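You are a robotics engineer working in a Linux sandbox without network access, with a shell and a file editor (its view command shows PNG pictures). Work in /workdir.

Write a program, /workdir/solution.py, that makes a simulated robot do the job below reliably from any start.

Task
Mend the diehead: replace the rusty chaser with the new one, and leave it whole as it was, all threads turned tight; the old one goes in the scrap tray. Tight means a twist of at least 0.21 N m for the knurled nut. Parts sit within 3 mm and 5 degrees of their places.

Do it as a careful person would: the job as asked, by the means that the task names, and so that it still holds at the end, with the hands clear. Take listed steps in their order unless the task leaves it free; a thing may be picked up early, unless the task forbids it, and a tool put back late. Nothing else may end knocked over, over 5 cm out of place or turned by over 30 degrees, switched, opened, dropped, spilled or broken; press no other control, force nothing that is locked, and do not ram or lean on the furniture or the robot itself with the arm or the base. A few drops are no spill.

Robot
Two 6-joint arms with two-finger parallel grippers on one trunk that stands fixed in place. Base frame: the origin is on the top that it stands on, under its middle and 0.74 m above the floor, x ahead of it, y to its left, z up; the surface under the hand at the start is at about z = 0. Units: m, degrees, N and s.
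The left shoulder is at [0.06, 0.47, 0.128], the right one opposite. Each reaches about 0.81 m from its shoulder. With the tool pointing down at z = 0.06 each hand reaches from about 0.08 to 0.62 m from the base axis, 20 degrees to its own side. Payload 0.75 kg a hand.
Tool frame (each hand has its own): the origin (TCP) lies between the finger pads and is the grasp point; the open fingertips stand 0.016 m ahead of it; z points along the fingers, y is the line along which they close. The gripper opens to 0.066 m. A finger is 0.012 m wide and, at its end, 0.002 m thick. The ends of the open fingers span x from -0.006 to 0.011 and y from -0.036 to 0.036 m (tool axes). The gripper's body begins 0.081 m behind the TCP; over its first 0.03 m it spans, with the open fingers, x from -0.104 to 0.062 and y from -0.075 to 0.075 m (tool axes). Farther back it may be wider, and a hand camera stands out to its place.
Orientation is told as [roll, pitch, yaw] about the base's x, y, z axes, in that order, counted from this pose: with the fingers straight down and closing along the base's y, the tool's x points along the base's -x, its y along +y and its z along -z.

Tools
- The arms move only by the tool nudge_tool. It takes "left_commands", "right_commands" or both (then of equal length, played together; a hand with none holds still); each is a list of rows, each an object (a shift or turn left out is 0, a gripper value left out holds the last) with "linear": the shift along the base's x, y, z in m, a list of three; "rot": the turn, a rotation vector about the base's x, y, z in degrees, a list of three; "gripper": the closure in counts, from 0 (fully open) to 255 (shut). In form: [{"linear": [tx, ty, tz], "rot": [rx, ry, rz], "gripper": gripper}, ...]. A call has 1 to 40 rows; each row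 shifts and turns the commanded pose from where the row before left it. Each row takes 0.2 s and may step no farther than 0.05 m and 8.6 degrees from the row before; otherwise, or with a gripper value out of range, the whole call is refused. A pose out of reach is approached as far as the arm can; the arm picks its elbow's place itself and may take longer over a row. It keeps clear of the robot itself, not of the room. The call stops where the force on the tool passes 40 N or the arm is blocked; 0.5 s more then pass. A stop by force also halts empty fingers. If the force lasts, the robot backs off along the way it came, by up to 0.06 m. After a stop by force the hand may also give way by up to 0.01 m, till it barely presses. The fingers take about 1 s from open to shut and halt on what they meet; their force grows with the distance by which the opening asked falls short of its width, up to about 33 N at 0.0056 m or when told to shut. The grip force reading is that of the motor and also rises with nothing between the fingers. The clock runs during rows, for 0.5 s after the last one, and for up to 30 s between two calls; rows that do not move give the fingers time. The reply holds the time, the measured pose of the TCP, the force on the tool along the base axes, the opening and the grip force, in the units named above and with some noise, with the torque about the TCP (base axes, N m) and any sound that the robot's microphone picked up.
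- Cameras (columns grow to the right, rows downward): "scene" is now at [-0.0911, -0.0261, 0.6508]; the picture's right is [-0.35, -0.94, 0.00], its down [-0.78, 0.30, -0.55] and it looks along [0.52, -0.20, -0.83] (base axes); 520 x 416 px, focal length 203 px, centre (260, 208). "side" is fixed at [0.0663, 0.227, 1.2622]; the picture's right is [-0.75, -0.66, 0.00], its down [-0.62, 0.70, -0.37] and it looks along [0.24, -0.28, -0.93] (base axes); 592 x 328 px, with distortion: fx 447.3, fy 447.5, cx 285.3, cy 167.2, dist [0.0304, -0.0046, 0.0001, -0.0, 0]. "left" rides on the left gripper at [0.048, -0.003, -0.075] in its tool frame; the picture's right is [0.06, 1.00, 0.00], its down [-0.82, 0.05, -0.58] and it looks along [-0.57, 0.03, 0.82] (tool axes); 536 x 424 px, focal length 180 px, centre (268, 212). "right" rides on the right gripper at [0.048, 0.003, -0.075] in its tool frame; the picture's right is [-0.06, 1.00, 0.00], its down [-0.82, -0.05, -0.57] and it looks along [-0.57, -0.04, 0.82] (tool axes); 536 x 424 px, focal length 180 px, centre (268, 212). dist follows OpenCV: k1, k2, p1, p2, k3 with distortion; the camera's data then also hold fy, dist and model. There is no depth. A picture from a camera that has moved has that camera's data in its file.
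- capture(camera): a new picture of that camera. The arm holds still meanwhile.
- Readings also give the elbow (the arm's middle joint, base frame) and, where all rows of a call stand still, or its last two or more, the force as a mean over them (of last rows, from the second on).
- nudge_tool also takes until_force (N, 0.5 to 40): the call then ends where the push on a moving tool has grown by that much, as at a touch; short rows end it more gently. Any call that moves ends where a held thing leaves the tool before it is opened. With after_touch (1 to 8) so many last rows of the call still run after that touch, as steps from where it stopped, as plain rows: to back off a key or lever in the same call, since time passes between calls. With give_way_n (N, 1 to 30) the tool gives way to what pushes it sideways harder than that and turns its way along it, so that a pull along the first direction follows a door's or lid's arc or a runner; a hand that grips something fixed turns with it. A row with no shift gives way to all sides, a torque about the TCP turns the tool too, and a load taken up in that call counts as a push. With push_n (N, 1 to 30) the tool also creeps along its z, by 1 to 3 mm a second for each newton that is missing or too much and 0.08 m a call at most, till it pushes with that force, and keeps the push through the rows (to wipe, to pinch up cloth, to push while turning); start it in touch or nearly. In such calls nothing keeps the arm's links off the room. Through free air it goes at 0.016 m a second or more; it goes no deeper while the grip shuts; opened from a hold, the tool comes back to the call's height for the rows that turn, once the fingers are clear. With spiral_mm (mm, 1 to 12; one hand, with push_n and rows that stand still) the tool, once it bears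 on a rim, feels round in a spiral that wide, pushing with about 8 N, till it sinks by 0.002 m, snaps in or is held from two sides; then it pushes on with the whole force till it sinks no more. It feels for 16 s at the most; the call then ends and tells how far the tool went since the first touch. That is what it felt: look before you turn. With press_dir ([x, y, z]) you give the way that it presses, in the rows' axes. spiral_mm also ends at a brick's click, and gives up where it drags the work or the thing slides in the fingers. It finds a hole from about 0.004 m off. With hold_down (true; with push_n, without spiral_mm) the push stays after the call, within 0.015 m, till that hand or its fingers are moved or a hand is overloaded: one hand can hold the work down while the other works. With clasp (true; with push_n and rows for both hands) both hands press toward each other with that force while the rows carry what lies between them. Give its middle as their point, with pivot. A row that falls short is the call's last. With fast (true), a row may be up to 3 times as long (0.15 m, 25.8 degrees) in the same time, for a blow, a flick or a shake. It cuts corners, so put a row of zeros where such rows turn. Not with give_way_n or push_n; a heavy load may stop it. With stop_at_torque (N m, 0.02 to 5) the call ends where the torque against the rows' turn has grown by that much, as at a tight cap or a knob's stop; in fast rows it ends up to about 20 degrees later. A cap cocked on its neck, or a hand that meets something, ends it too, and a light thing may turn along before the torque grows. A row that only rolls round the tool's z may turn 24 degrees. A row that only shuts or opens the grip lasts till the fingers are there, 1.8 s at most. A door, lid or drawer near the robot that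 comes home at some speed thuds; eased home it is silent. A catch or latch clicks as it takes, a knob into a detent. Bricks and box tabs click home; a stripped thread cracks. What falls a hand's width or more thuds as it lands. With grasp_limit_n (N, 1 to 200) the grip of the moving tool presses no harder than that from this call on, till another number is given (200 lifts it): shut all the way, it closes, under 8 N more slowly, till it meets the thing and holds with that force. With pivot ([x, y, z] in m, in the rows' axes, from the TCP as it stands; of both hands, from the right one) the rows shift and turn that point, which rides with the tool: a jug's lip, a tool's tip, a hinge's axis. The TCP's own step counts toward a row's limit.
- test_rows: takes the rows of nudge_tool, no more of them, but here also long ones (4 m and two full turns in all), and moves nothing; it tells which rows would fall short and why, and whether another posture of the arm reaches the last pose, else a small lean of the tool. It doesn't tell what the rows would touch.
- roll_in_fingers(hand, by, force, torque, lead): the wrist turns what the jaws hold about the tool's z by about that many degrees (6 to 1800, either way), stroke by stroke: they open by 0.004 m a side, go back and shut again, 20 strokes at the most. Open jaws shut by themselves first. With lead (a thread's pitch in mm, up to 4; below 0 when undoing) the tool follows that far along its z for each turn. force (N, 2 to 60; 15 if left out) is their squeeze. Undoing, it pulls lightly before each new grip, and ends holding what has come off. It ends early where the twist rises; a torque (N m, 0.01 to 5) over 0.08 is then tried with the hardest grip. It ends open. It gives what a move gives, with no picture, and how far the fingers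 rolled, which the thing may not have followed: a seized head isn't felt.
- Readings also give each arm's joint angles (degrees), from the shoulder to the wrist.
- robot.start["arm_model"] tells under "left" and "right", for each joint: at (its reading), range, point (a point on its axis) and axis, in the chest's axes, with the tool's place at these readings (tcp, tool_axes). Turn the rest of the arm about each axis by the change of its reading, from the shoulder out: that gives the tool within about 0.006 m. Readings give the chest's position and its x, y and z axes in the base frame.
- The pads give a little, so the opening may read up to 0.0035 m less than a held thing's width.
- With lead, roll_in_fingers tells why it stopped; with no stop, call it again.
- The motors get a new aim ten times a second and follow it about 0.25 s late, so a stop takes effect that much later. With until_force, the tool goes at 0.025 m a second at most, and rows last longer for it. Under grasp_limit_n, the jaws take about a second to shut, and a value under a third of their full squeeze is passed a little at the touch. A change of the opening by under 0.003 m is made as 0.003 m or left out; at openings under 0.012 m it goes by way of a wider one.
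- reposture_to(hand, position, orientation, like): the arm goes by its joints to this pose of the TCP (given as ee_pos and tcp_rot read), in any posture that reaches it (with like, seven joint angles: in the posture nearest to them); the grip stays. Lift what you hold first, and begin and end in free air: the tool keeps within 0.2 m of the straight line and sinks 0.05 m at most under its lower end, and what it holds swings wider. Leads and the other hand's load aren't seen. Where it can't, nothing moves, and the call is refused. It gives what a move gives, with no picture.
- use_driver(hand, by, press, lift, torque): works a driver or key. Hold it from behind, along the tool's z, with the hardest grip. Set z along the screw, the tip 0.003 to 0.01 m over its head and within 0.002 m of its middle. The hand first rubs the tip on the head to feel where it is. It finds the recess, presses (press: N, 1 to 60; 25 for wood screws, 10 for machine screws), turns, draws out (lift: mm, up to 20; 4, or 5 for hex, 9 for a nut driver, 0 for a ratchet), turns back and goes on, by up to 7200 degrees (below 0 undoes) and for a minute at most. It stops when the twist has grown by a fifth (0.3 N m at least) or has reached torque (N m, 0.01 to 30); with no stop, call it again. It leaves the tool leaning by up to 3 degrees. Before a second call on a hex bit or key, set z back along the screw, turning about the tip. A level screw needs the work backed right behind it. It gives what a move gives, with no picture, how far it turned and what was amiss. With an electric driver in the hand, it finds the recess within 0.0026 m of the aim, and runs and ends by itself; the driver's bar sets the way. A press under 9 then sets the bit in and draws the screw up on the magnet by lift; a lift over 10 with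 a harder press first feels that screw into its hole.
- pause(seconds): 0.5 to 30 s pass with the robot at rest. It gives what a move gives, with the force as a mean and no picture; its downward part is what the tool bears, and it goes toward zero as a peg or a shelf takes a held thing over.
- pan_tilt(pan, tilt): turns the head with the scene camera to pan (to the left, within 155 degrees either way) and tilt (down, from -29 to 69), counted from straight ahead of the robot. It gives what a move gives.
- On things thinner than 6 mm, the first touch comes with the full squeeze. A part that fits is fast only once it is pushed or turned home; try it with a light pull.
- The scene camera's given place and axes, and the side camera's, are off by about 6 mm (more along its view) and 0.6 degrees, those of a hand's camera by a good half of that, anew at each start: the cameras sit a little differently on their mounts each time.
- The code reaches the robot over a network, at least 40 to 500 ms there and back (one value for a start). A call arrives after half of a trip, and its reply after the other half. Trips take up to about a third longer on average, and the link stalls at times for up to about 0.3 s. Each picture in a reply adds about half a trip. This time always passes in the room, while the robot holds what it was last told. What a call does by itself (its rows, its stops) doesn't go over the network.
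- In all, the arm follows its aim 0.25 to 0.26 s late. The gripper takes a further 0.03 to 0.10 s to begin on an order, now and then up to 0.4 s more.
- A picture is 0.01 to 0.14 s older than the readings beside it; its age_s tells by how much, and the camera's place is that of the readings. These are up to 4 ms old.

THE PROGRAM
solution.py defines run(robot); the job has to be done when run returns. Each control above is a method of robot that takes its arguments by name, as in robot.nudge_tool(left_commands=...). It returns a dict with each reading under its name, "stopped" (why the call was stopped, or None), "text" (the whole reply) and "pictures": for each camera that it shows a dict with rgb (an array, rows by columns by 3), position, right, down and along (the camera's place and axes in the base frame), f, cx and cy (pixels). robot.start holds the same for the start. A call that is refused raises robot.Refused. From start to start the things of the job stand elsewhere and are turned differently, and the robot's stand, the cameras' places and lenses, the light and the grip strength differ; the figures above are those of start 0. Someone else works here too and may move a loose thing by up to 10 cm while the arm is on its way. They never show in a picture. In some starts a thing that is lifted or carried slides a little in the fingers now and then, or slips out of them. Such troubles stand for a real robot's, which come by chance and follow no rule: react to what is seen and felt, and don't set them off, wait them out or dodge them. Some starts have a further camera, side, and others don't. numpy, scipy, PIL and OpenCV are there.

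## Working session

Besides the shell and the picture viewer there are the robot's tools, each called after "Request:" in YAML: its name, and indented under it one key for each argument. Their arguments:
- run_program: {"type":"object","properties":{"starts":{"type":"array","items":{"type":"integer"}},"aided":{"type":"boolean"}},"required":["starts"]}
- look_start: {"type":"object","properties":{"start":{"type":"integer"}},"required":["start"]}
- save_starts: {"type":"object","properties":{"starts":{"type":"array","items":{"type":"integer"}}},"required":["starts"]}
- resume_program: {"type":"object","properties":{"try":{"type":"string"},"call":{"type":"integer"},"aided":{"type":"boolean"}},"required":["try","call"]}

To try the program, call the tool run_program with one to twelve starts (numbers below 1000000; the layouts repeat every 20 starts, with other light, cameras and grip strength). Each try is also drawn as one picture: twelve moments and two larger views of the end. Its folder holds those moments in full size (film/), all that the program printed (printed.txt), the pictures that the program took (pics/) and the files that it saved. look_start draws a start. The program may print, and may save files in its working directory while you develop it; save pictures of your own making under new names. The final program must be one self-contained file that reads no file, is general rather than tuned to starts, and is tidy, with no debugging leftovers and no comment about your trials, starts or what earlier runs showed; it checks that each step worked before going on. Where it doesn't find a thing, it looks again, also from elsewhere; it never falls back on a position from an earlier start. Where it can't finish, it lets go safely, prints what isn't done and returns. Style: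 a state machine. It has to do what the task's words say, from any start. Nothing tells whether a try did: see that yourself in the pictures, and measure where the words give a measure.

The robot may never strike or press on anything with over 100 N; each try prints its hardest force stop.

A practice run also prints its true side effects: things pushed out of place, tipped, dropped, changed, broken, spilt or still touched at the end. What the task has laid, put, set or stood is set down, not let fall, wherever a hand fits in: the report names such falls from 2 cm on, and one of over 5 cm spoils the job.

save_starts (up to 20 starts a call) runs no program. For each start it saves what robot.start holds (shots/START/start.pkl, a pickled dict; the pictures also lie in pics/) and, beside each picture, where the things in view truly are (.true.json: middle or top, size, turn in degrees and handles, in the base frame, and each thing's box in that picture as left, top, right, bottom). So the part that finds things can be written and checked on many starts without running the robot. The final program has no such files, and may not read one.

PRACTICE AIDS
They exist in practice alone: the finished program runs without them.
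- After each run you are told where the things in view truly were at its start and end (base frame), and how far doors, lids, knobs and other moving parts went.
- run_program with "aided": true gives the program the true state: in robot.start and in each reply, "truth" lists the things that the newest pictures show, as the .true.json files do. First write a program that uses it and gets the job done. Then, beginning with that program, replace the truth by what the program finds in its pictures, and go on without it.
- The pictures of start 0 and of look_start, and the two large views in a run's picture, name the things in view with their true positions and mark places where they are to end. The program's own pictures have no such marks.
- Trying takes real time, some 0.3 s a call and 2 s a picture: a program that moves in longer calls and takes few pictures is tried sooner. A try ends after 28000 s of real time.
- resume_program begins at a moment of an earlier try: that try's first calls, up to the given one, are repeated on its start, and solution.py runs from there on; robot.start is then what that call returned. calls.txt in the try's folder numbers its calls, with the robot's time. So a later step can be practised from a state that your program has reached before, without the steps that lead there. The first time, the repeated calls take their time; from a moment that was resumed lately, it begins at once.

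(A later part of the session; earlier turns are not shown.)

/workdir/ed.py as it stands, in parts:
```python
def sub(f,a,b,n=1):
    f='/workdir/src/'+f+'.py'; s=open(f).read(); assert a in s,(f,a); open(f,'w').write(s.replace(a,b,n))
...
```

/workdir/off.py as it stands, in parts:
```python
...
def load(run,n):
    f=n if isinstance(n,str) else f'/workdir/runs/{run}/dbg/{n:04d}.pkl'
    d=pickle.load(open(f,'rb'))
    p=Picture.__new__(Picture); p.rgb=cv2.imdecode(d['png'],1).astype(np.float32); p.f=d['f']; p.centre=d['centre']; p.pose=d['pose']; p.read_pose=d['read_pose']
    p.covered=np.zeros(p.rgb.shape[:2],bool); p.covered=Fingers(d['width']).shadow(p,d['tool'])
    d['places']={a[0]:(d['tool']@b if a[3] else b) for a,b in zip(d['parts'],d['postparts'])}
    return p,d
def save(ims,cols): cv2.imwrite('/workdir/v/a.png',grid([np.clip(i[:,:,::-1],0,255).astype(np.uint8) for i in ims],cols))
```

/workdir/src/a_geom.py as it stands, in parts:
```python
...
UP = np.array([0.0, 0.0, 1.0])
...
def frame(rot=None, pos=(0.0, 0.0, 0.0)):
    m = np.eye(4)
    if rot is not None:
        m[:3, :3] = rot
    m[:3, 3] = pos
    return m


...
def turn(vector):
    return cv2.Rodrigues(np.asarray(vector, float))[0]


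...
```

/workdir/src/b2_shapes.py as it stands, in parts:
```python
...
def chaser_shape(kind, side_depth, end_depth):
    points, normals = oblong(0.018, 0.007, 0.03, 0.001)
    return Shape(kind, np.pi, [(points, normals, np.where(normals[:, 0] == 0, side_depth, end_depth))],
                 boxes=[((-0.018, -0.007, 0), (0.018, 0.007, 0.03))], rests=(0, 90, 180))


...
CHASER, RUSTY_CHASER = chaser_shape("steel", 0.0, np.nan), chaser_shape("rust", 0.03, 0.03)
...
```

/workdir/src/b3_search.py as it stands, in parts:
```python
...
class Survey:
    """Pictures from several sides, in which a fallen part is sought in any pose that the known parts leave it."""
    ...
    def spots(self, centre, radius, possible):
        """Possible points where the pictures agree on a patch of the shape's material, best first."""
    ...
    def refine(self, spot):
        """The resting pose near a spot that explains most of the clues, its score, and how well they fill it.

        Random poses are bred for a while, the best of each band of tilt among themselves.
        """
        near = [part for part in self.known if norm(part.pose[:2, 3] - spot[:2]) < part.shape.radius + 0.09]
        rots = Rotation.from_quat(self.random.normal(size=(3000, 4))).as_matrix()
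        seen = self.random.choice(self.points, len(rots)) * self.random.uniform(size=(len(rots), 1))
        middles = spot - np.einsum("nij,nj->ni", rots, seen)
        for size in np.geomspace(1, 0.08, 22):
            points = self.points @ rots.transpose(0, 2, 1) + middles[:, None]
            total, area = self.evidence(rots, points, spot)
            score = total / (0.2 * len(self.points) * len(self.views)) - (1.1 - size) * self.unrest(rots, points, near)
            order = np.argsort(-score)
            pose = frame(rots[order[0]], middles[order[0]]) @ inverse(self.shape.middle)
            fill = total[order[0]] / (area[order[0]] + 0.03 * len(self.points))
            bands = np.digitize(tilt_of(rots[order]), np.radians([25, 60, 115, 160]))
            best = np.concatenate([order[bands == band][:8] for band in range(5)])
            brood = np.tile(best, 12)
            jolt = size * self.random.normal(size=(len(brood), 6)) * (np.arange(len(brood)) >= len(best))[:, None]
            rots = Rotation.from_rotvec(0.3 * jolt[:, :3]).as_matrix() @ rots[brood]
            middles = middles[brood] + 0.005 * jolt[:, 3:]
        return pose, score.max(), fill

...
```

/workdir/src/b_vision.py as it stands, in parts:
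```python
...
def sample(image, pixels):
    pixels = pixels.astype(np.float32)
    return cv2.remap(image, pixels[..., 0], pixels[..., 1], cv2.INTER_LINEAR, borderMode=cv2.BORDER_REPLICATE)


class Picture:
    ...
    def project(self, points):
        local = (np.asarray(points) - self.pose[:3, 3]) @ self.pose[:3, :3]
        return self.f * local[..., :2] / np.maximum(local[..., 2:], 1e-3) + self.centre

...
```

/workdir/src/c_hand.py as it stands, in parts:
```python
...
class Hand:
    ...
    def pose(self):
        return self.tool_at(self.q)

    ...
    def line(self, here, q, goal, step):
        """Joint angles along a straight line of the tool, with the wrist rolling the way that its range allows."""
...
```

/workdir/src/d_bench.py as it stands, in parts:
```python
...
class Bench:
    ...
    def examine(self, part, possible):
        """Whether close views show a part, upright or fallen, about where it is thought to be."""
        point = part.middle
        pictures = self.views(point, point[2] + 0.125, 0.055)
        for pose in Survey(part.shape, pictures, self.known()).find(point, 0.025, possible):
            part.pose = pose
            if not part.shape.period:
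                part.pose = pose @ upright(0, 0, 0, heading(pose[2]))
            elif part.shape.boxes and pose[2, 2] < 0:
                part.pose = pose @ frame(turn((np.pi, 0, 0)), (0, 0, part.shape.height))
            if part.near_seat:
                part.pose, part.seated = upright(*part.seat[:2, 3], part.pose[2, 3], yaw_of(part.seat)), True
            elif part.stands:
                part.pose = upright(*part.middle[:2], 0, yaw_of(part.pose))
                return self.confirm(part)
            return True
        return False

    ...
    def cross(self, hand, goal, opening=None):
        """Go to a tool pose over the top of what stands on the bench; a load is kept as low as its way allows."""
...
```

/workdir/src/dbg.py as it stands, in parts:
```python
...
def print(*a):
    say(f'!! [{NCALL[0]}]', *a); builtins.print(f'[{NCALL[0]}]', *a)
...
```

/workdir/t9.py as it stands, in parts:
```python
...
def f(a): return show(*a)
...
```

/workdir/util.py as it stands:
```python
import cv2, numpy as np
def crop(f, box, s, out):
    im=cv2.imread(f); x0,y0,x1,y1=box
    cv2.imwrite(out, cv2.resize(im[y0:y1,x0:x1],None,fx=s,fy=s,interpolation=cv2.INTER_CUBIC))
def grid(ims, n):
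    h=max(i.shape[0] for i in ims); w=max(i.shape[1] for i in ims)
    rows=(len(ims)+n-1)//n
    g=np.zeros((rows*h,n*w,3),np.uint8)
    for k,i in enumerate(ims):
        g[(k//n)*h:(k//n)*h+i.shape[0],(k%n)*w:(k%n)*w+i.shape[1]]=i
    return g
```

```bash
cd /workdir && cat src/dbg.py; cat off.py; cat t9.py; cat t15.py; cat lg.sh; cat show.py
```

```text
# ---- development only
import pickle, os, sys, time, traceback, builtins
np.set_printoptions(precision=4, suppress=True, linewidth=200)
LOG = open('dbg.txt', 'w')
NCALL = [0]
TRUTH = [None]
def say(*a):
    builtins.print(*a, file=LOG, flush=True)
def print(*a):
    say(f'!! [{NCALL[0]}]', *a); builtins.print(f'[{NCALL[0]}]', *a)
def mm(v): return (np.asarray(v) * 1000).round(1)
def brief(r, h):
    return f"t={r['t']} {h[0]} {r[h+'_ee_pos']} {r[h+'_tcp_rot']} F{r[h+'_contact_force']} M{r[h+'_moment']} w={r[h+'_width']} g={r[h+'_gripper_force']}"
class Spy:
    def __init__(s, robot):
        s.r = robot; s.start = robot.start; s.Refused = robot.Refused
    def __getattr__(s, name):
        def f(**kw):
            NCALL[0] += 1
            r = getattr(s.r, name)(**kw)
            if name == 'capture':
                TRUTH[0] = r.get('truth', None)
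                return r
            h = kw.get('hand') or ('left' if 'left_commands' in kw else 'right')
            o = {k: v for k, v in kw.items() if not k.endswith('commands') and k != 'hand'}
            say(f'  [{NCALL[0]}]', name[:5], len(kw.get(h + '_commands', [])), o or '', brief(r, h))
            if r['stopped']: say(f'  STOP [{NCALL[0]}]', r['stopped'], r[h+'_contact_force'], r[h+'_moment'])
            for l in r['text'].split('\n'):
                if l and not l.startswith(('t:', 'left_', 'right_', 'chest', 'head pan', 'stops so far', 'left joints allow', 'right joints allow', 'Stopped', 'stopped')): say('     >>', l[:200])
            return r
        return f
def draw(picture, parts, spreads, scale=2):
    im = cv2.resize(np.clip(picture.rgb[:, :, ::-1], 0, 255).astype(np.uint8), None, fx=scale, fy=scale, interpolation=cv2.INTER_CUBIC)
    for p in parts:
        pl = p.place
        pts = apply(pl, p.shape.edges(apply(inverse(pl), picture.pose[:3, 3]))[0])
        for u in picture.project(pts):
            if abs(u).max() < 2000: cv2.circle(im, tuple(np.round((u + .5) * scale - .5).astype(int)), 1, (255, 255, 0) if p not in spreads else (255, 0, 255), -1)
    return im
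TRUE_NAME = {'cover': 'die head cover', 'left nut': 'knurled nut', 'right nut': 'knurled nut'}
def true_of(link, p):
    c = [(apply(inverse(link.origin), t['centre']), t) for t in TRUTH[0] or [] if 'centre' in t and t['name'] == TRUE_NAME.get(p.name, p.name)]
    if not c or not hasattr(link, 'true_origin'): return ''
    c = [(np.array(t['centre']) - link.true_origin, t) for _, t in c]
    mid = apply(p.place, (0, 0, p.shape.height / 2))
    v, t = min(c, key=lambda c: norm(c[0] - mid))
    return f"| err {mm(mid - v).round(0)} Tyaw {t.get('yaw')} Ttilt {t.get('tilt')}"
_study = Hand.study
def study(self, picture, spreads, reach):
    parts = list(spreads)
    before = self.pose; pre = dict(state=self.state.copy(), cov=self.cov.copy(), parts=[(p.name, p.pose.copy(), spreads.get(p), bool(p.hand)) for p in parts])
    old = {p: p.pose for p in parts}
    _study(self, picture, spreads, reach); spreads = [p for p in spreads if spreads[p].any()]
    d = gap(self.pose, before)
    say(f'  [{NCALL[0]}] look {self.side[0]}', mm(self.pose[:3, 3]).round(0), 'd', mm(d[:3]), np.degrees(d[3:]).round(1), ' '.join(f'{p.name.replace(" ", "")[:5]}:{p.matched}/{p.shown}' for p in parts))
    for p in spreads:
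        w = p.place; e = gap(p.pose, old[p])
        if p.hand: say('       held', p.name, 'slide', mm(e[:3]), np.degrees(e[3:]).round(1), true_of(self.link, p))
        else: say('       ', p.name, mm(w[:3, 3]), np.degrees(w[:2, 2]).round(1) if tilt_of(w) > 1e-3 else '', 'yaw %.1f' % np.degrees(yaw_of(w)), true_of(self.link, p))
    os.makedirs('dbg', exist_ok=True)
    cv2.imwrite(f'dbg/{NCALL[0]:04d}.jpg', draw(picture, parts, spreads), [cv2.IMWRITE_JPEG_QUALITY, 70])
    pickle.dump(dict(pre, side=self.side, origin=self.link.origin, png=cv2.imencode('.jpg', np.clip(picture.rgb, 0, 255).astype(np.uint8), [cv2.IMWRITE_JPEG_QUALITY, 97, cv2.IMWRITE_JPEG_SAMPLING_FACTOR, cv2.IMWRITE_JPEG_SAMPLING_FACTOR_444])[1], f=picture.f, centre=picture.centre, pose=picture.pose, read_pose=picture.read_pose, q=picture.q, mount=picture.mount, tool=self.pose, width=self.read('width'), truth=TRUTH[0], post=self.state, postparts=[p.pose for p in parts]), open(f'dbg/{NCALL[0]:04d}.pkl', 'wb'))
Hand.study = study
_settle = Hand.settle
def settle(self, goal, *a, **k):
    n = NCALL[0]; _settle(self, goal, *a, **k); e = gap(self.pose, goal)
    say('  settle', NCALL[0] - n, mm(e[:3]), np.degrees(e[3:]).round(1))
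Hand.settle = settle
DRIVES = []
_drive = Hand.drive
def drive(self, joints, **k):
    q0, a0 = self.q, self.aim.copy()
    try: return _drive(self, joints, **k)
    finally: DRIVES.append(dict(n=NCALL[0], side=self.side, q0=q0, a0=a0, joints=np.array(joints), q1=self.q, a1=self.aim.copy(), k=k, w=self.read('width'), g=self.read('gripper_force'), F=self.read('contact_force'), stopped=self.link.reading['stopped']))
Hand.drive = drive
_spin = Hand.spin
def spin(self, angle, **k):
    a, r = self.pose, self.roll; out = _spin(self, angle, **k)
    say('  spin %.0f/%.0f' % (np.degrees(self.roll - r), np.degrees(angle)), 'drift', mm(self.pose[:3, 3] - a[:3, 3]), 'lean', np.degrees(self.pose[:2, 2]).round(1), 'twist %.2f' % self.twist)
    return out
Hand.spin = spin
def traced(cls, name, show):
    inner = getattr(cls, name)
    def f(self, *a, **k):
        out = inner(self, *a, **k)
        say(f'  * [{NCALL[0]}] {name}', show(self, out, *a, **k))
        return out
    setattr(cls, name, f)
def tip_at(self, out, tip, *a, **k): return str(mm(apply(self.pose, tip))) + str(np.degrees(self.pose[:2, 2]).round(1)) + str(self.read('contact_force'))
traced(Hand, 'dip', tip_at); traced(Hand, 'wiggle', tip_at)
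traced(Bench, 'spot', lambda s, o, part, hands: f'{part.name} base {mm((s.link.origin @ o)[:2, 3])} yaw {np.degrees(yaw_of(o)):.0f}')
traced(Bench, 'hold', lambda s, o, part, hand, tool: f'{part.name} {hand.side} {mm(part.pose[:3, 3])} {np.degrees(part.pose[:2, 2]).round(1)} w={hand.read("width")} g={hand.read("gripper_force")} q={np.degrees(hand.q).round(0)}')
traced(Bench, 'sits', lambda s, o, hand, part: f'{part.name} {o}')
traced(Bench, 'confirm', lambda s, o, part: f'{part.name} {o} {mm(part.pose[:2, 3])}')
traced(Bench, 'locate', lambda s, o, part: f'{part.name}')
traced(Job, 'greyness', lambda s, o, end: o)
def posed(s, part): return f'{part.name} mid {mm(part.middle).round(0)} tilt {np.degrees(tilt_of(part.place)):.0f} z {part.place[:3, 2].round(2)} x {part.place[:3, 0].round(2)} seated {part.seated} ' + true_of(s.link, part)
traced(Bench, 'examine', lambda s, o, part: f'{o} ' + posed(s, part))
traced(Bench, 'seek', lambda s, o, part: posed(s, part))
traced(Bench, 'plan_rescue', lambda s, o, part: f'{o[0].side} grip {part.grips.index(o[1])} slant {180 - np.degrees(tilt_of(part.pose @ o[2])):.0f} -> place {mm(o[3][:3, 3]).round(0)} tilt {np.degrees(tilt_of(o[3])):.0f} slant {180 - np.degrees(tilt_of(o[3] @ o[2])):.0f}')
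_find = Survey.find
def find(self, centre, radius, possible):
    t = time.process_time(); self.fits = []
    out = _find(self, centre, radius, possible)
    say(f'  * [{NCALL[0]}] survey {self.shape.kind} cpu {time.process_time() - t:.1f} n={len(out)}', *self.fits)
    return out
Survey.find = find
_refine = Survey.refine
def refine(self, spot):
    o = _refine(self, spot)
    self.fits.append(f'{mm((o[0] @ self.shape.middle)[:3, 3]).round(0)} t{np.degrees(tilt_of(o[0])):.0f} s{o[1]:.2f} f{o[2]:.2f} o{np.mean([p.sets_off(self.shape, o[0]) for p, _ in self.views]):.1f};')
    return o
Survey.refine = refine
_locate = Bench.locate
def locate(self, part):
    if part.pose is not None and part is not self.tray:
        checkpoint((self, self.state_name), 'lost ' + part.name)
        ts = [t for t in TRUTH[0] or [] if t['name'] == TRUE_NAME.get(part.name, part.name)]
        print('LOST', part.name, 'last', mm(part.pose[:2, 3]).round(0), [(mm(np.array(t['centre']) - self.link.true_origin).round(0).tolist(), t['yaw'], t['tilt']) for t in ts])
    _locate(self, part)
Bench.locate = locate

# fault injection: the fingers are opened while a part is carried
STRESS = eval(open('/workdir/stress.txt').read()) if os.path.exists('/workdir/stress.txt') else {}
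class Quit(Exception): pass
def maybe_drop(self, part, moment):
    plan = getattr(self, 'plan', None)
    if plan and plan[0][:3] == (self.state_name, part.name, moment):
        _, _, _, shift, rot = plan.pop(0)
        hand = part.hand
        hand.move(nudged(hand.pose, np.r_[shift, np.radians(rot)]), step=0.01)
        print('INJECTED drop of', part.name, mm(part.middle).round(0))
        hand.jaws(min(WIDE_OPEN, part.grip.opening + 0.01)); self.link.call('pause', seconds=1.0); hand.jaws(0.0)
        self.dropped = True
_lift = Bench.lift
def lift(self, part, height):
    _lift(self, part, height); maybe_drop(self, part, 'lift')
    if not part.hand.grips(part.grip.width): self.look(part.hand)
Bench.lift = lift
_let_go = Bench.let_go
def let_go(self, part, pose):
    e = gap(part.place, pose); say('  * let_go', part.name, mm(e[:3]), np.degrees(e[3:]).round(1), part.hand.read('contact_force')); _let_go(self, part, pose)
Bench.let_go = let_go

class Keep(pickle.Pickler):
    def persistent_id(s, o):
        if isinstance(o, Spy): return 'robot'
        if isinstance(o, (type, Shape, Grip, list)):
            for k, v in globals().items():
                if v is o and (getattr(o, '__module__', None) == __name__ or k.endswith('_GRIPS')): return k
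                if k.endswith('_GRIPS') and any(g is o for g in v): return f'{k}[{v.index(o)}]'

class Load(pickle.Unpickler):
    def persistent_load(s, k): return s.robot if k == 'robot' else eval(k, globals())
def checkpoint(obj, label=''):
    os.makedirs('ck', exist_ok=True)
    with open(f'ck/{NCALL[0]:04d}.pkl', 'wb') as f: Keep(f).dump((NCALL[0], obj))
    say(f'CK {NCALL[0]} {label}')
def restore(robot):
    if robot.start['t'] == 0: return None
    with open(open('/workdir/resume.txt').read().strip(), 'rb') as f:
        u = Load(f); u.robot = robot; NCALL[0], obj = u.load()
    return obj
def stated(name):
    inner = getattr(Job, name)
    def f(self):
        self.state_name = name
        checkpoint((self, name), f'{name} t={self.link.reading["t"]} cpu={time.process_time():.0f}')
        if getattr(self, 'dropped', False) and not self.plan and STRESS.get('quit'): raise Quit('recovered')
        return inner(self)
    setattr(Job, name, f)
for _n in list(vars(Job)):
    if _n.startswith(('find_', 'calib', 'remove_', 'scrap_', 'fit_', 'withdraw', 'inspect')): stated(_n)
def run(robot):
    spy = Spy(robot)
    job, state = restore(spy) or (Job(spy), 'find_die_head')
    if robot.start['t'] == 0:
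        for t in robot.start.get('truth') or []:
            if t['name'] == 'die head cover': job.link.true_origin = np.array([*t['centre'][:2], 0])
    key = round(robot.start['left_ee_pos'][0], 4) if robot.start['t'] == 0 else 'resume'
    say('key', key)
    if key in STRESS: job.plan = list(STRESS[key])
    try:
        out = job.work(state)
    except Quit as e:
        out = str(e)
    except Exception:
        out = 'CRASH ' + traceback.format_exc()[-900:]
    pickle.dump(DRIVES, open('drives.pkl', 'wb'))
    print('END', out, 't=%.0f' % job.link.reading['t'], 'cpu=%.0f' % time.process_time())
import pickle,glob,sys
from util import grid
exec(''.join(open(f'/workdir/src/{n}.py').read() for n in('a_geom','b_vision','b2_shapes','b3_search','c_hand','d_bench','e_job')))
np.set_printoptions(precision=2,suppress=True,linewidth=200)
SH={'die head':BODY,'cover':COVER,'pipe guide':GUIDE,'left nut':NUT,'right nut':NUT,'rusty chaser':RUSTY_CHASER,'new chaser':CHASER,'scrap tray':TRAY}
def load(run,n):
    f=n if isinstance(n,str) else f'/workdir/runs/{run}/dbg/{n:04d}.pkl'
    d=pickle.load(open(f,'rb'))
    p=Picture.__new__(Picture); p.rgb=cv2.imdecode(d['png'],1).astype(np.float32); p.f=d['f']; p.centre=d['centre']; p.pose=d['pose']; p.read_pose=d['read_pose']
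    p.covered=np.zeros(p.rgb.shape[:2],bool); p.covered=Fingers(d['width']).shadow(p,d['tool'])
    d['places']={a[0]:(d['tool']@b if a[3] else b) for a,b in zip(d['parts'],d['postparts'])}
    return p,d
def save(ims,cols): cv2.imwrite('/workdir/v/a.png',grid([np.clip(i[:,:,::-1],0,255).astype(np.uint8) for i in ims],cols))
from off import *
import time
from multiprocessing import Pool
def P(sh,pose):
    p=Part('x',sh); p.pose=pose; return p
base=[P(BODY,np.eye(4)),P(STUDS,np.eye(4)),P(COVER,upright(0,0,0.06))]+[P(CHASER,s) for s in SLOTS]
def show(run,ns,known,centre,radius=0.03,shape='NUT',name='knurled nut'):
    shape=globals()[shape]
    if len(ns)==2: ns=[n for n in range(ns[0],ns[1]+1) if glob.glob(f'runs/{run}/dbg/{n:04d}.pkl')]
    L=[load(run,n) for n in ns]; pics=[l[0] for l in L]; d=L[0][1]
    t0=time.time(); S=Survey(shape,pics,known); F=sorted([S.refine(s) for s in S.spots(centre,radius,lambda p:p[...,0]<9)],key=lambda f:-f[1])
    o=[t['centre'] for t in pickle.load(open(sorted(glob.glob(f'runs/{run}/dbg/*.pkl'))[0],'rb'))['truth'] if t['name']=='die head cover'][0]
    out=f"{run} {ns[0]} {time.time()-t0:.0f}s "+str([(((np.array(t['centre'])-[o[0],o[1],0])*1000).round().tolist(),t['tilt']) for t in d['truth'] if t['name']==name])
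    for pose,sc,fill in F[:3]: out+='\n   %.2f fill %.2f off %.1f '%(sc,fill,np.mean([p.sets_off(shape,pose) for p in pics]))+str(((pose@shape.middle)[:3,3]*1000).round())+'tilt %.0f head %.0f'%(np.degrees(np.arccos(pose[2,2])),np.degrees(heading(pose[:2,2])))
    return out
def f(a): return show(*a)
if __name__=='__main__':
    rn=[P(NUT,upright(0,-0.045,0.066))]; ln=[P(NUT,upright(0,0.045,0.066))]; G=(0.025,'GUIDE','pipe guide')
    for o in Pool(2).map(f,[('026_start0',(721,730),base+rn+ln,(-.143,-.02),*G),('026_start3',(86,95),base+rn+ln,(0,0),*G),('026_start3',(168,177),base+rn+ln,(-.22,.085),*G),('026_start3',(127,136),base+rn+ln,(-.124,.088),*G),
      ('024_start7',(420,428),base,(-0.115,0.141)),('026_start1',(265,274),base,(.053,-.145)),
      ('023_start17',(144,153),base+rn,(0,0))]+[('025_start17',ns,base+rn,(0,0),0.025) for ns in ([175,183],[197,205],[219,227])],1): print(o)
from off import *
run='026_start2'; last=None
for f in sorted(glob.glob(f'runs/{run}/dbg/*.pkl')):
    n=int(f[-8:-4])
    if 300<n<420:
        t=[(t['centre'],t['tilt']) for t in pickle.load(open(f,'rb'))['truth'] if t['name']=='knurled nut' and t['centre'][1]>0]
        if t and t!=last: print(n,t); last=t
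def row(ns,c):
    a=[]
    for n in ns:
        if not glob.glob(f'runs/{run}/dbg/{n:04d}.pkl'): continue
        p,d=load(run,n)
        u=p.project(np.array(c)).astype(int)
        a.append(cv2.resize(p.rgb[u[1]-28:u[1]+28,u[0]-28:u[0]+28],None,fx=5,fy=5,interpolation=cv2.INTER_CUBIC))
    return a
print([t for t in load(run,349)[1]['truth'] if t['name']=='new chaser'])
save(row(range(340,350),(-.201,.142,.007))[:5]+row(range(391,401),(-.28,.179,.007))[:5]+row(range(446,462),(-.106,.115,.015))[:5],5)
# lg.sh run from to [all]: the log of a run without the plain moves
R=runs/$1
awk -v lo=${2:-0} -v hi=${3:-99999} '{ if (match($0,/\[[0-9]+\] /) && RSTART<12) n=substr($0,RSTART+1,RLENGTH-3)+0; if (n>=lo && n<=hi) print }' $R/dbg.txt > /tmp/lg.txt
if [ "$4" = all ]; then cat /tmp/lg.txt; elif [ "$4" = look ]; then grep -v '^  \[[0-9]*\] nudge' /tmp/lg.txt; else grep -v -e '^  \[[0-9]*\] nudge' -e '^  \[[0-9]*\] look' -e '^  settle' -e '^  spin' -e '^        [a-z]' -e 'hold .* nut' /tmp/lg.txt; fi | cut -c1-${W:-170}
import sys,glob
from util import *
# show.py run n1,n2.. [cols] [x0,y0,x1,y1] [scale]
run=glob.glob(f'runs/{sys.argv[1]}')[0]
fs=sorted(glob.glob(run+'/dbg/*.jpg'))
a=sys.argv[2]
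if '-' in a:
    lo,hi=map(int,a.split('-')); fs=[f for f in fs if lo<=int(f[-8:-4])<=hi]
else: fs=[f'{run}/dbg/{int(k):04d}.jpg' for k in a.split(',')]
cols=int(sys.argv[3]) if len(sys.argv)>3 else 3
box=[2*int(v) for v in sys.argv[4].split(',')] if len(sys.argv)>4 else [268,0,804,560]
sc=float(sys.argv[5]) if len(sys.argv)>5 else 1
ims=[]
for f in fs:
    im=cv2.imread(f)[box[1]:box[3],box[0]:box[2]].copy()
    if sc!=1: im=cv2.resize(im,None,fx=sc,fy=sc,interpolation=cv2.INTER_AREA if sc<1 else cv2.INTER_CUBIC)
    cv2.putText(im,f[-8:-4],(4,16),0,0.6,(0,255,255),2); ims.append(im)
cv2.imwrite('v/a.png',grid(ims,cols))
```

```bash
cd /workdir && cat > t16.py <<'EOF'
from off import *
run='026_start2'
def row(ns,c,h=34,s=5):
    a=[]
    for n in ns:
        if not glob.glob(f'runs/{run}/dbg/{n:04d}.pkl'): continue
        p,d=load(run,n)
        u=p.project(np.array(c)).astype(int)
        im=cv2.resize(p.rgb[u[1]-h:u[1]+h,u[0]-h:u[0]+h],None,fx=s,fy=s,interpolation=cv2.INTER_CUBIC).copy()
        for ax,col in (((1,0,0),(255,0,0)),((0,1,0),(0,0,255))):
            v=(p.project(np.array(c)+0.01*np.array(ax))-u+h)*s
            cv2.line(im,(h*s,h*s),tuple(v.astype(int)),col,1)
        cv2.putText(im,str(n),(4,16),0,0.6,(255,255,0),2)
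        a.append(im)
    return a
for n in (349,400,460): print([t for t in load(run,max(k for k in range(n-8,n+1) if glob.glob(f'runs/{run}/dbg/{k:04d}.pkl')))[1]['truth'] if t['name']=='new chaser'])
save(row(range(340,350),(-.201,.142,.007))[:5]+row(range(391,401),(-.28,.179,.007))[:5]+row(range(446,462),(-.106,.115,.015))[:5],5)
EOF
python3 t16.py; W=220 sh lg.sh 026_start2 300 480
```

```text
[{'name': 'new chaser', 'centre': [0.156, 0.125, 0.007], 'size': [0.036, 0.014, 0.03], 'yaw': -116.0, 'tilt': 90, 'foot_top_z': [0.0, 0.014]}]
[{'name': 'new chaser', 'centre': [0.077, 0.163, 0.007], 'size': [0.036, 0.014, 0.03], 'yaw': 91.0, 'tilt': 90, 'foot_top_z': [0.0, 0.014]}]
[{'name': 'new chaser', 'centre': [0.25, 0.098, 0.015], 'size': [0.036, 0.014, 0.03], 'yaw': 121.0, 'tilt': 0, 'foot_top_z': [0.0, 0.03]}]
  * [302] greyness 0.0
CK 302 fit_new_chaser t=722.8 cpu=22
  * [311] hold new chaser left [ 3.4  0.  35.4] [-0.2  0. ] w=0.0132 g=33.1 q=[69. 21. 99. -1. 60.  6.]
!! [314] INJECTED drop of new chaser [-154.  105.   67.]
  [317] pause 0 {'seconds': 1.0} t=746.2 r [0.2463, -0.3576, 0.2439] [2.4, 0.5, 28.6] F[1.2, 0.5, 0.3] M[0.0, -0.09, 0.0] w=0.066 g=0.1
!! [320] fit_new_chaser: the new chaser has left the fingers
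CK 320 lost new chaser
!! [320] LOST new chaser last [-158.  112.] [([-201.0, 142.0, 7.0], -116.0, 90)]
  * [331] survey steel cpu 33.8 n=2 [-202.  143.    8.] t89 s1.19 f0.78 o1.0; [ 8.  3. 62.] t112 s0.13 f0.28 o0.6; [ 6.  6. 63.] t134 s0.12 f0.29 o0.4; [-222.  203.   16.] t146 s0.06 f0.13 o1.0; [-50.  12.  64.] t23 s0.0
  * [349] survey steel cpu 5.3 n=2 [-202.  142.    8.] t89 s1.06 f0.72 o1.0; [-202.  142.    7.] t89 s1.08 f0.73 o1.0;
  * [349] examine True new chaser mid [-202.  142.    7.] tilt 89 z [-0.93  0.38  0.03] x [-0.38 -0.93 -0.  ] seated False | err [-1.  0.  0.] Tyaw -116.0 Ttilt 90
  * [349] seek new chaser mid [-202.  142.    7.] tilt 89 z [-0.93  0.38  0.03] x [-0.38 -0.93 -0.  ] seated False | err [-1.  0.  0.] Tyaw -116.0 Ttilt 90
  * [352] plan_rescue left grip 2 slant 31 -> place [-298.  179.    7.] tilt 90 slant 30
  * [359] hold new chaser left [18.3 -0.   5.2] [-49.7   0. ] w=0.0348 g=32.2 q=[  64.   27.   99.   19.   79. -146.]
  * let_go new chaser [0.  0.  1.2] [-0.3 -0.5 -0. ] [-1.8, 6.0, 18.4]
  * [381] survey steel cpu 11.8 n=1 [-279.  179.    8.] t90 s1.17 f0.76 o1.0; [-211.  199.   23.] t112 s0.05 f0.10 o1.0; [-70. 195.  19.] t90 s0.11 f0.27 o0.2; [-50. 229.  19.] t90 s0.18 f0.37 o0.0; [-364.   52.   18.] t
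  * [400] survey steel cpu 2.4 n=1 [-280.  179.    8.] t89 s1.09 f0.71 o1.0;
  * [400] examine True new chaser mid [-280.  179.    8.] tilt 89 z [1.   0.09 0.01] x [-0.09  1.   -0.02] seated False | err [ 0. -1.  1.] Tyaw 91.0 Ttilt 90
  * [400] seek new chaser mid [-280.  179.    8.] tilt 89 z [1.   0.09 0.01] x [-0.09  1.   -0.02] seated False | err [ 0. -1.  1.] Tyaw 91.0 Ttilt 90
  * [402] plan_rescue left grip 2 slant 53 -> place [-111.  115.    0.] tilt 0 slant 36
  * [409] hold new chaser left [-8.5 -0.  28.3] [33.6  0. ] w=0.0349 g=33.3 q=[  57.   23.  121.   47.   74. -148.]
  * let_go new chaser [0.  0.  2.5] [-0.2 -0.8 -0. ] [-2.6, 0.1, 12.0]
  * [431] survey steel cpu 24.6 n=1 [-104.  112.   15.] t1 s0.51 f0.71 o1.0; [-117.  196.   15.] t1 s0.25 f0.34 o0.0; [-118.  246.   15.] t0 s0.18 f0.24 o0.2; [-224.  202.   16.] t135 s0.09 f0.24 o1.0; [-25.  45.  68.] t
  * [441] survey steel cpu 4.8 n=1 [-105.  114.   15.] t0 s0.46 f0.65 o1.0;
  * [445] confirm new chaser True [-105.7  115.1]
  * [445] examine True new chaser mid [-106.  115.   15.] tilt 0 z [0. 0. 1.] x [ 0.51 -0.86  0.  ] seated False | err [1. 0. 0.] Tyaw 121.0 Ttilt 0
  * [445] seek new chaser mid [-106.  115.   15.] tilt 0 z [0. 0. 1.] x [ 0.51 -0.86  0.  ] seated False | err [1. 0. 0.] Tyaw 121.0 Ttilt 0
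  * [445] locate new chaser
CK 445 fit_new_chaser t=1115.8 cpu=121
CK 445 find_teeth t=1115.8 cpu=121
  * [449] greyness 0.0
  * [455] greyness 0.8498472571372986
CK 455 fit_new_chaser t=1133.0 cpu=122
  * [466] hold new chaser left [ 3.7  0.  34.6] [0.3 0. ] w=0.0132 g=32.9 q=[64. 21. 98. -1. 60.  6.]
  * [479] dip [-23.6  23.9  36.7][-0.8  1. ][-2.0, 5.7, -1.6]
  * let_go new chaser [ 0.2 -0.2  0.9] [-0.7 -0.5 -0. ] [1.4, -2.8, 13.9]
```

View /workdir/v/a.png

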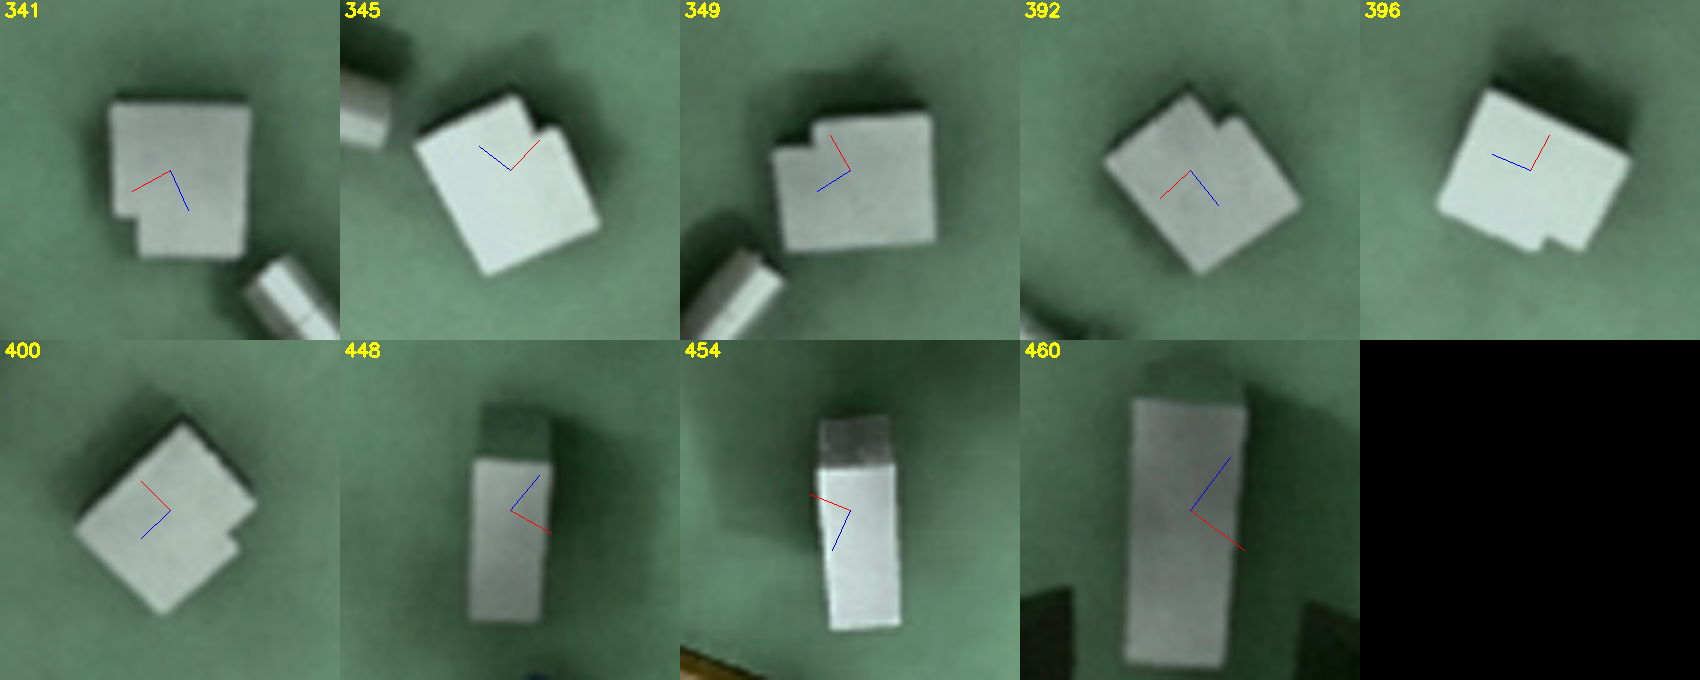

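```bash
cd /workdir && cat > t17.py <<'EOF'
from off import *
run='026_start2'
ims=[]
for ns,c,yaw,sg in (((341,345,349),(-.2015,.142),-116,1),((392,396,400),(-.280,.179),91,1)):
    X=np.array([np.cos(np.radians(yaw)),np.sin(np.radians(yaw)),0]); Z=np.cross(X,UP)*sg
    for n in ns:
        p,d=load(run,n)
        a,b=np.meshgrid(np.arange(-.025,.025,.000125),-np.arange(-.025,.025,.000125))
        P=np.array([*c,.014])+a[...,None]*X+b[...,None]*Z
        im=sample(p.rgb,p.project(P)).copy()
        for k in range(0,400,40): im[k,::4]=(255,0,0); im[::4,k]=(255,0,0)
        ims.append(im)
save(ims,3)
EOF
python3 t17.py
```

```text
(no output)
```

View /workdir/v/a.png

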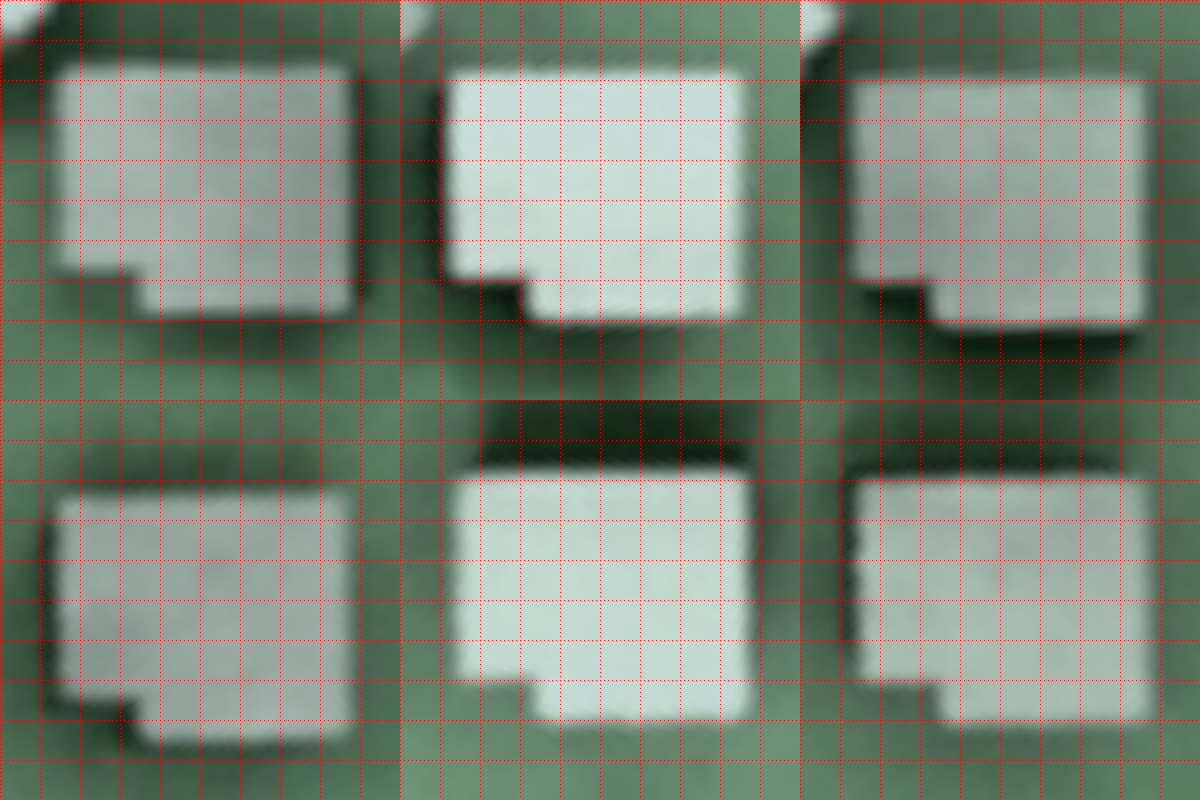

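```bash
cd /workdir && cat ed.py && python3 - <<'EOF'
from ed import *
sub('b2_shapes',"""                 boxes=[((-0.018, -0.007, 0), (0.018, 0.007, 0.03))], rests=(0, 90, 180))""",
"""                 boxes=[((-0.008, -0.007, 0), (0.018, 0.007, 0.03)), ((-0.018, -0.007, 0.005), (0, 0.007, 0.03))],
                 rests=(0, 90, 180))""")
sub('d_bench',"""            elif part.shape.boxes and pose[2, 2] < 0:
                part.pose = pose @ frame(turn((np.pi, 0, 0)), (0, 0, part.shape.height))
""","")
sub('b3_search',"""        Random poses are bred for a while, the best of each band of tilt among themselves.
""","""        Random poses are bred for a while, the best of each band of tilt among themselves:
        each is kept, turned over about its three axes, and jolted ten times.
""")
sub('b3_search',"""            brood = np.tile(best, 12)
            jolt = size * self.random.normal(size=(len(brood), 6)) * (np.arange(len(brood)) >= len(best))[:, None]
            rots = Rotation.from_rotvec(0.3 * jolt[:, :3]).as_matrix() @ rots[brood]
""","""            brood, child = np.tile(best, 14), np.repeat(np.arange(14), len(best))[:, None]
            jolt = size * self.random.normal(size=(len(brood), 6)) * (child > 3)
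            flip = np.where((child < 3) & (child != np.arange(3)), -1, 1)
            rots = Rotation.from_rotvec(0.3 * jolt[:, :3]).as_matrix() @ rots[brood] * flip[:, None]
""")
EOF
cat > t18.py <<'EOF'
from t9 import *
def show2(run,ns,centre,seed):
    ns=[n for n in range(ns[0],ns[1]+1) if glob.glob(f'runs/{run}/dbg/{n:04d}.pkl')]
    pics=[load(run,n)[0] for n in ns]
    t0=time.time(); S=Survey(CHASER,pics,base); S.random=np.random.default_rng(seed)
    F=sorted([S.refine(s) for s in S.spots(centre,0.025,lambda p:p[...,0]<9)],key=lambda f:-f[1])
    return f'{ns} {time.time()-t0:.0f}s '+' '.join('%.2f fill %.2f '%(sc,fill)+str(((pose@CHASER.middle)[:3,3]*1000).round())+f' x{pose[:3,0]} z{pose[:3,2]}' for pose,sc,fill in F[:2])
def g(a): return show2(*a)
if __name__=='__main__':
    for o in Pool(2).map(g,[('026_start2',ns,c,s) for ns,c in (((340,349),(-.2,.142)),((391,400),(-.28,.179)),((432,441),(-.105,.114))) for s in range(4)]): print(o)
EOF
python3 t18.py; python3 t9.py
```

```text
def sub(f,a,b,n=1):
    f='/workdir/src/'+f+'.py'; s=open(f).read(); assert a in s,(f,a); open(f,'w').write(s.replace(a,b,n))
def between(f,a,b,new):
    f='/workdir/src/'+f+'.py'; s=open(f).read(); i=s.index(a); j=s.index(b,i); open(f,'w').write(s[:i]+new+s[j:])
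[341, 345, 349] 7s 1.06 fill 0.79 [-202.  143.    7.] x[-0.41 -0.91  0.01] z[-0.91  0.41 -0.01]
[341, 345, 349] 6s 1.05 fill 0.77 [-203.  142.    7.] x[0.32 0.95 0.03] z[-0.95  0.32  0.  ]
[341, 345, 349] 6s 1.07 fill 0.79 [-203.  143.    8.] x[-0.44 -0.9   0.03] z[-0.9   0.44  0.  ]
[341, 345, 349] 6s 1.04 fill 0.75 [-203.  142.    7.] x[0.15 0.99 0.  ] z[-0.99  0.15  0.  ]
[392, 396, 400] 4s 1.02 fill 0.74 [-280.  178.    7.] x[-0.11  0.99 -0.  ] z[-0.99 -0.11  0.  ]
[392, 396, 400] 4s 1.01 fill 0.73 [-280.  178.    8.] x[-0.2   0.98 -0.08] z[-0.98 -0.2   0.  ]
[392, 396, 400] 4s 1.00 fill 0.72 [-280.  178.    8.] x[0.01 1.   0.08] z[ 1.   -0.01  0.  ]
[392, 396, 400] 2s 1.02 fill 0.74 [-280.  179.    8.] x[-0.15  0.99 -0.05] z[-0.99 -0.15  0.  ]
[433, 435, 437, 439, 441] 22s 0.56 fill 0.67 [-106.  114.   15.] x[ 0.48 -0.88 -0.  ] z[-0.01 -0.01  1.  ]
[433, 435, 437, 439, 441] 21s 0.56 fill 0.67 [-106.  114.   15.] x[ 0.51 -0.86 -0.01] z[-0.01 -0.01  1.  ]
[433, 435, 437, 439, 441] 21s 0.55 fill 0.66 [-107.  115.   15.] x[-0.48  0.88  0.  ] z[0.01 0.   1.  ]
[433, 435, 437, 439, 441] 21s 0.55 fill 0.66 [-106.  115.   15.] x[-0.49  0.87 -0.  ] z[-0.01 -0.01  1.  ]
026_start0 722 41s [([-143.0, -20.0, 14.0], 0)]
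   0.90 fill 0.88 off 1.0 [-144.  -20.   15.]tilt 1 head 157
   0.89 fill 0.87 off 1.0 [-142.  -19.   14.]tilt 2 head 141
026_start3 87 154s [([-3.0, 1.0, 89.0], 27)]
   0.81 fill 0.75 off 1.0 [-3.  1. 88.]tilt 19 head 151
   0.81 fill 0.75 off 1.0 [-4.  1. 89.]tilt 23 head 170
   0.81 fill 0.74 off 1.0 [-4.  0. 89.]tilt 21 head 167
026_start3 169 11s [([-220.0, 84.0, 14.0], 0)]
   0.92 fill 0.80 off 1.0 [-222.   84.   14.]tilt 0 head -108
   0.91 fill 0.80 off 1.0 [-219.   84.   14.]tilt 1 head -39
026_start3 128 20s [([-123.0, 86.0, 23.0], 75)]
   0.79 fill 0.76 off 1.0 [-123.   85.   23.]tilt 77 head 143
024_start7 420 21s [([-115.0, 141.0, 13.0], 76), ([20.0, -195.0, 20.0], 0)]
   0.18 fill 0.35 off 1.0 [-115.  141.   12.]tilt 76 head -8
026_start1 266 21s [([-212.0, 172.0, 20.0], 0), ([53.0, -145.0, 20.0], 180)]
   0.15 fill 0.30 off 1.0 [  54. -144.   20.]tilt 180 head 138
023_start17 144 145s [([-2.0, 4.0, 70.0], 145), ([0.0, -45.0, 86.0], 0)]
   0.46 fill 0.50 off 1.0 [-3.  4. 70.]tilt 146 head -50
   0.45 fill 0.48 off 1.0 [-3.  5. 70.]tilt 147 head -45
   0.41 fill 0.45 off 1.0 [ 0. -4. 49.]tilt 28 head 93
025_start17 175 91s [([4.0, 4.0, 70.0], 149), ([0.0, -45.0, 86.0], 0)]
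   0.22 fill 0.36 off 1.0 [ 5.  3. 70.]tilt 146 head -133
   0.18 fill 0.31 off 1.0 [ 7.  5. 77.]tilt 139 head -122
   0.18 fill 0.21 off 1.0 [ 5.  2. 53.]tilt 20 head 161
025_start17 197 85s [([4.0, 4.0, 70.0], 149), ([0.0, -45.0, 86.0], 0)]
   0.17 fill 0.29 off 1.0 [ 7.  5. 79.]tilt 136 head -130
   0.17 fill 0.28 off 1.0 [ 7.  5. 78.]tilt 136 head -127
   0.16 fill 0.21 off 1.0 [ 5.  1. 50.]tilt 24 head 170
025_start17 219 83s [([4.0, 4.0, 70.0], 149), ([0.0, -45.0, 86.0], 0)]
   0.16 fill 0.27 off 1.0 [ 6.  4. 78.]tilt 136 head -127
   0.16 fill 0.28 off 1.0 [ 6.  4. 78.]tilt 136 head -130
   0.12 fill 0.14 off 1.0 [ 7.  2. 53.]tilt 12 head 164
```

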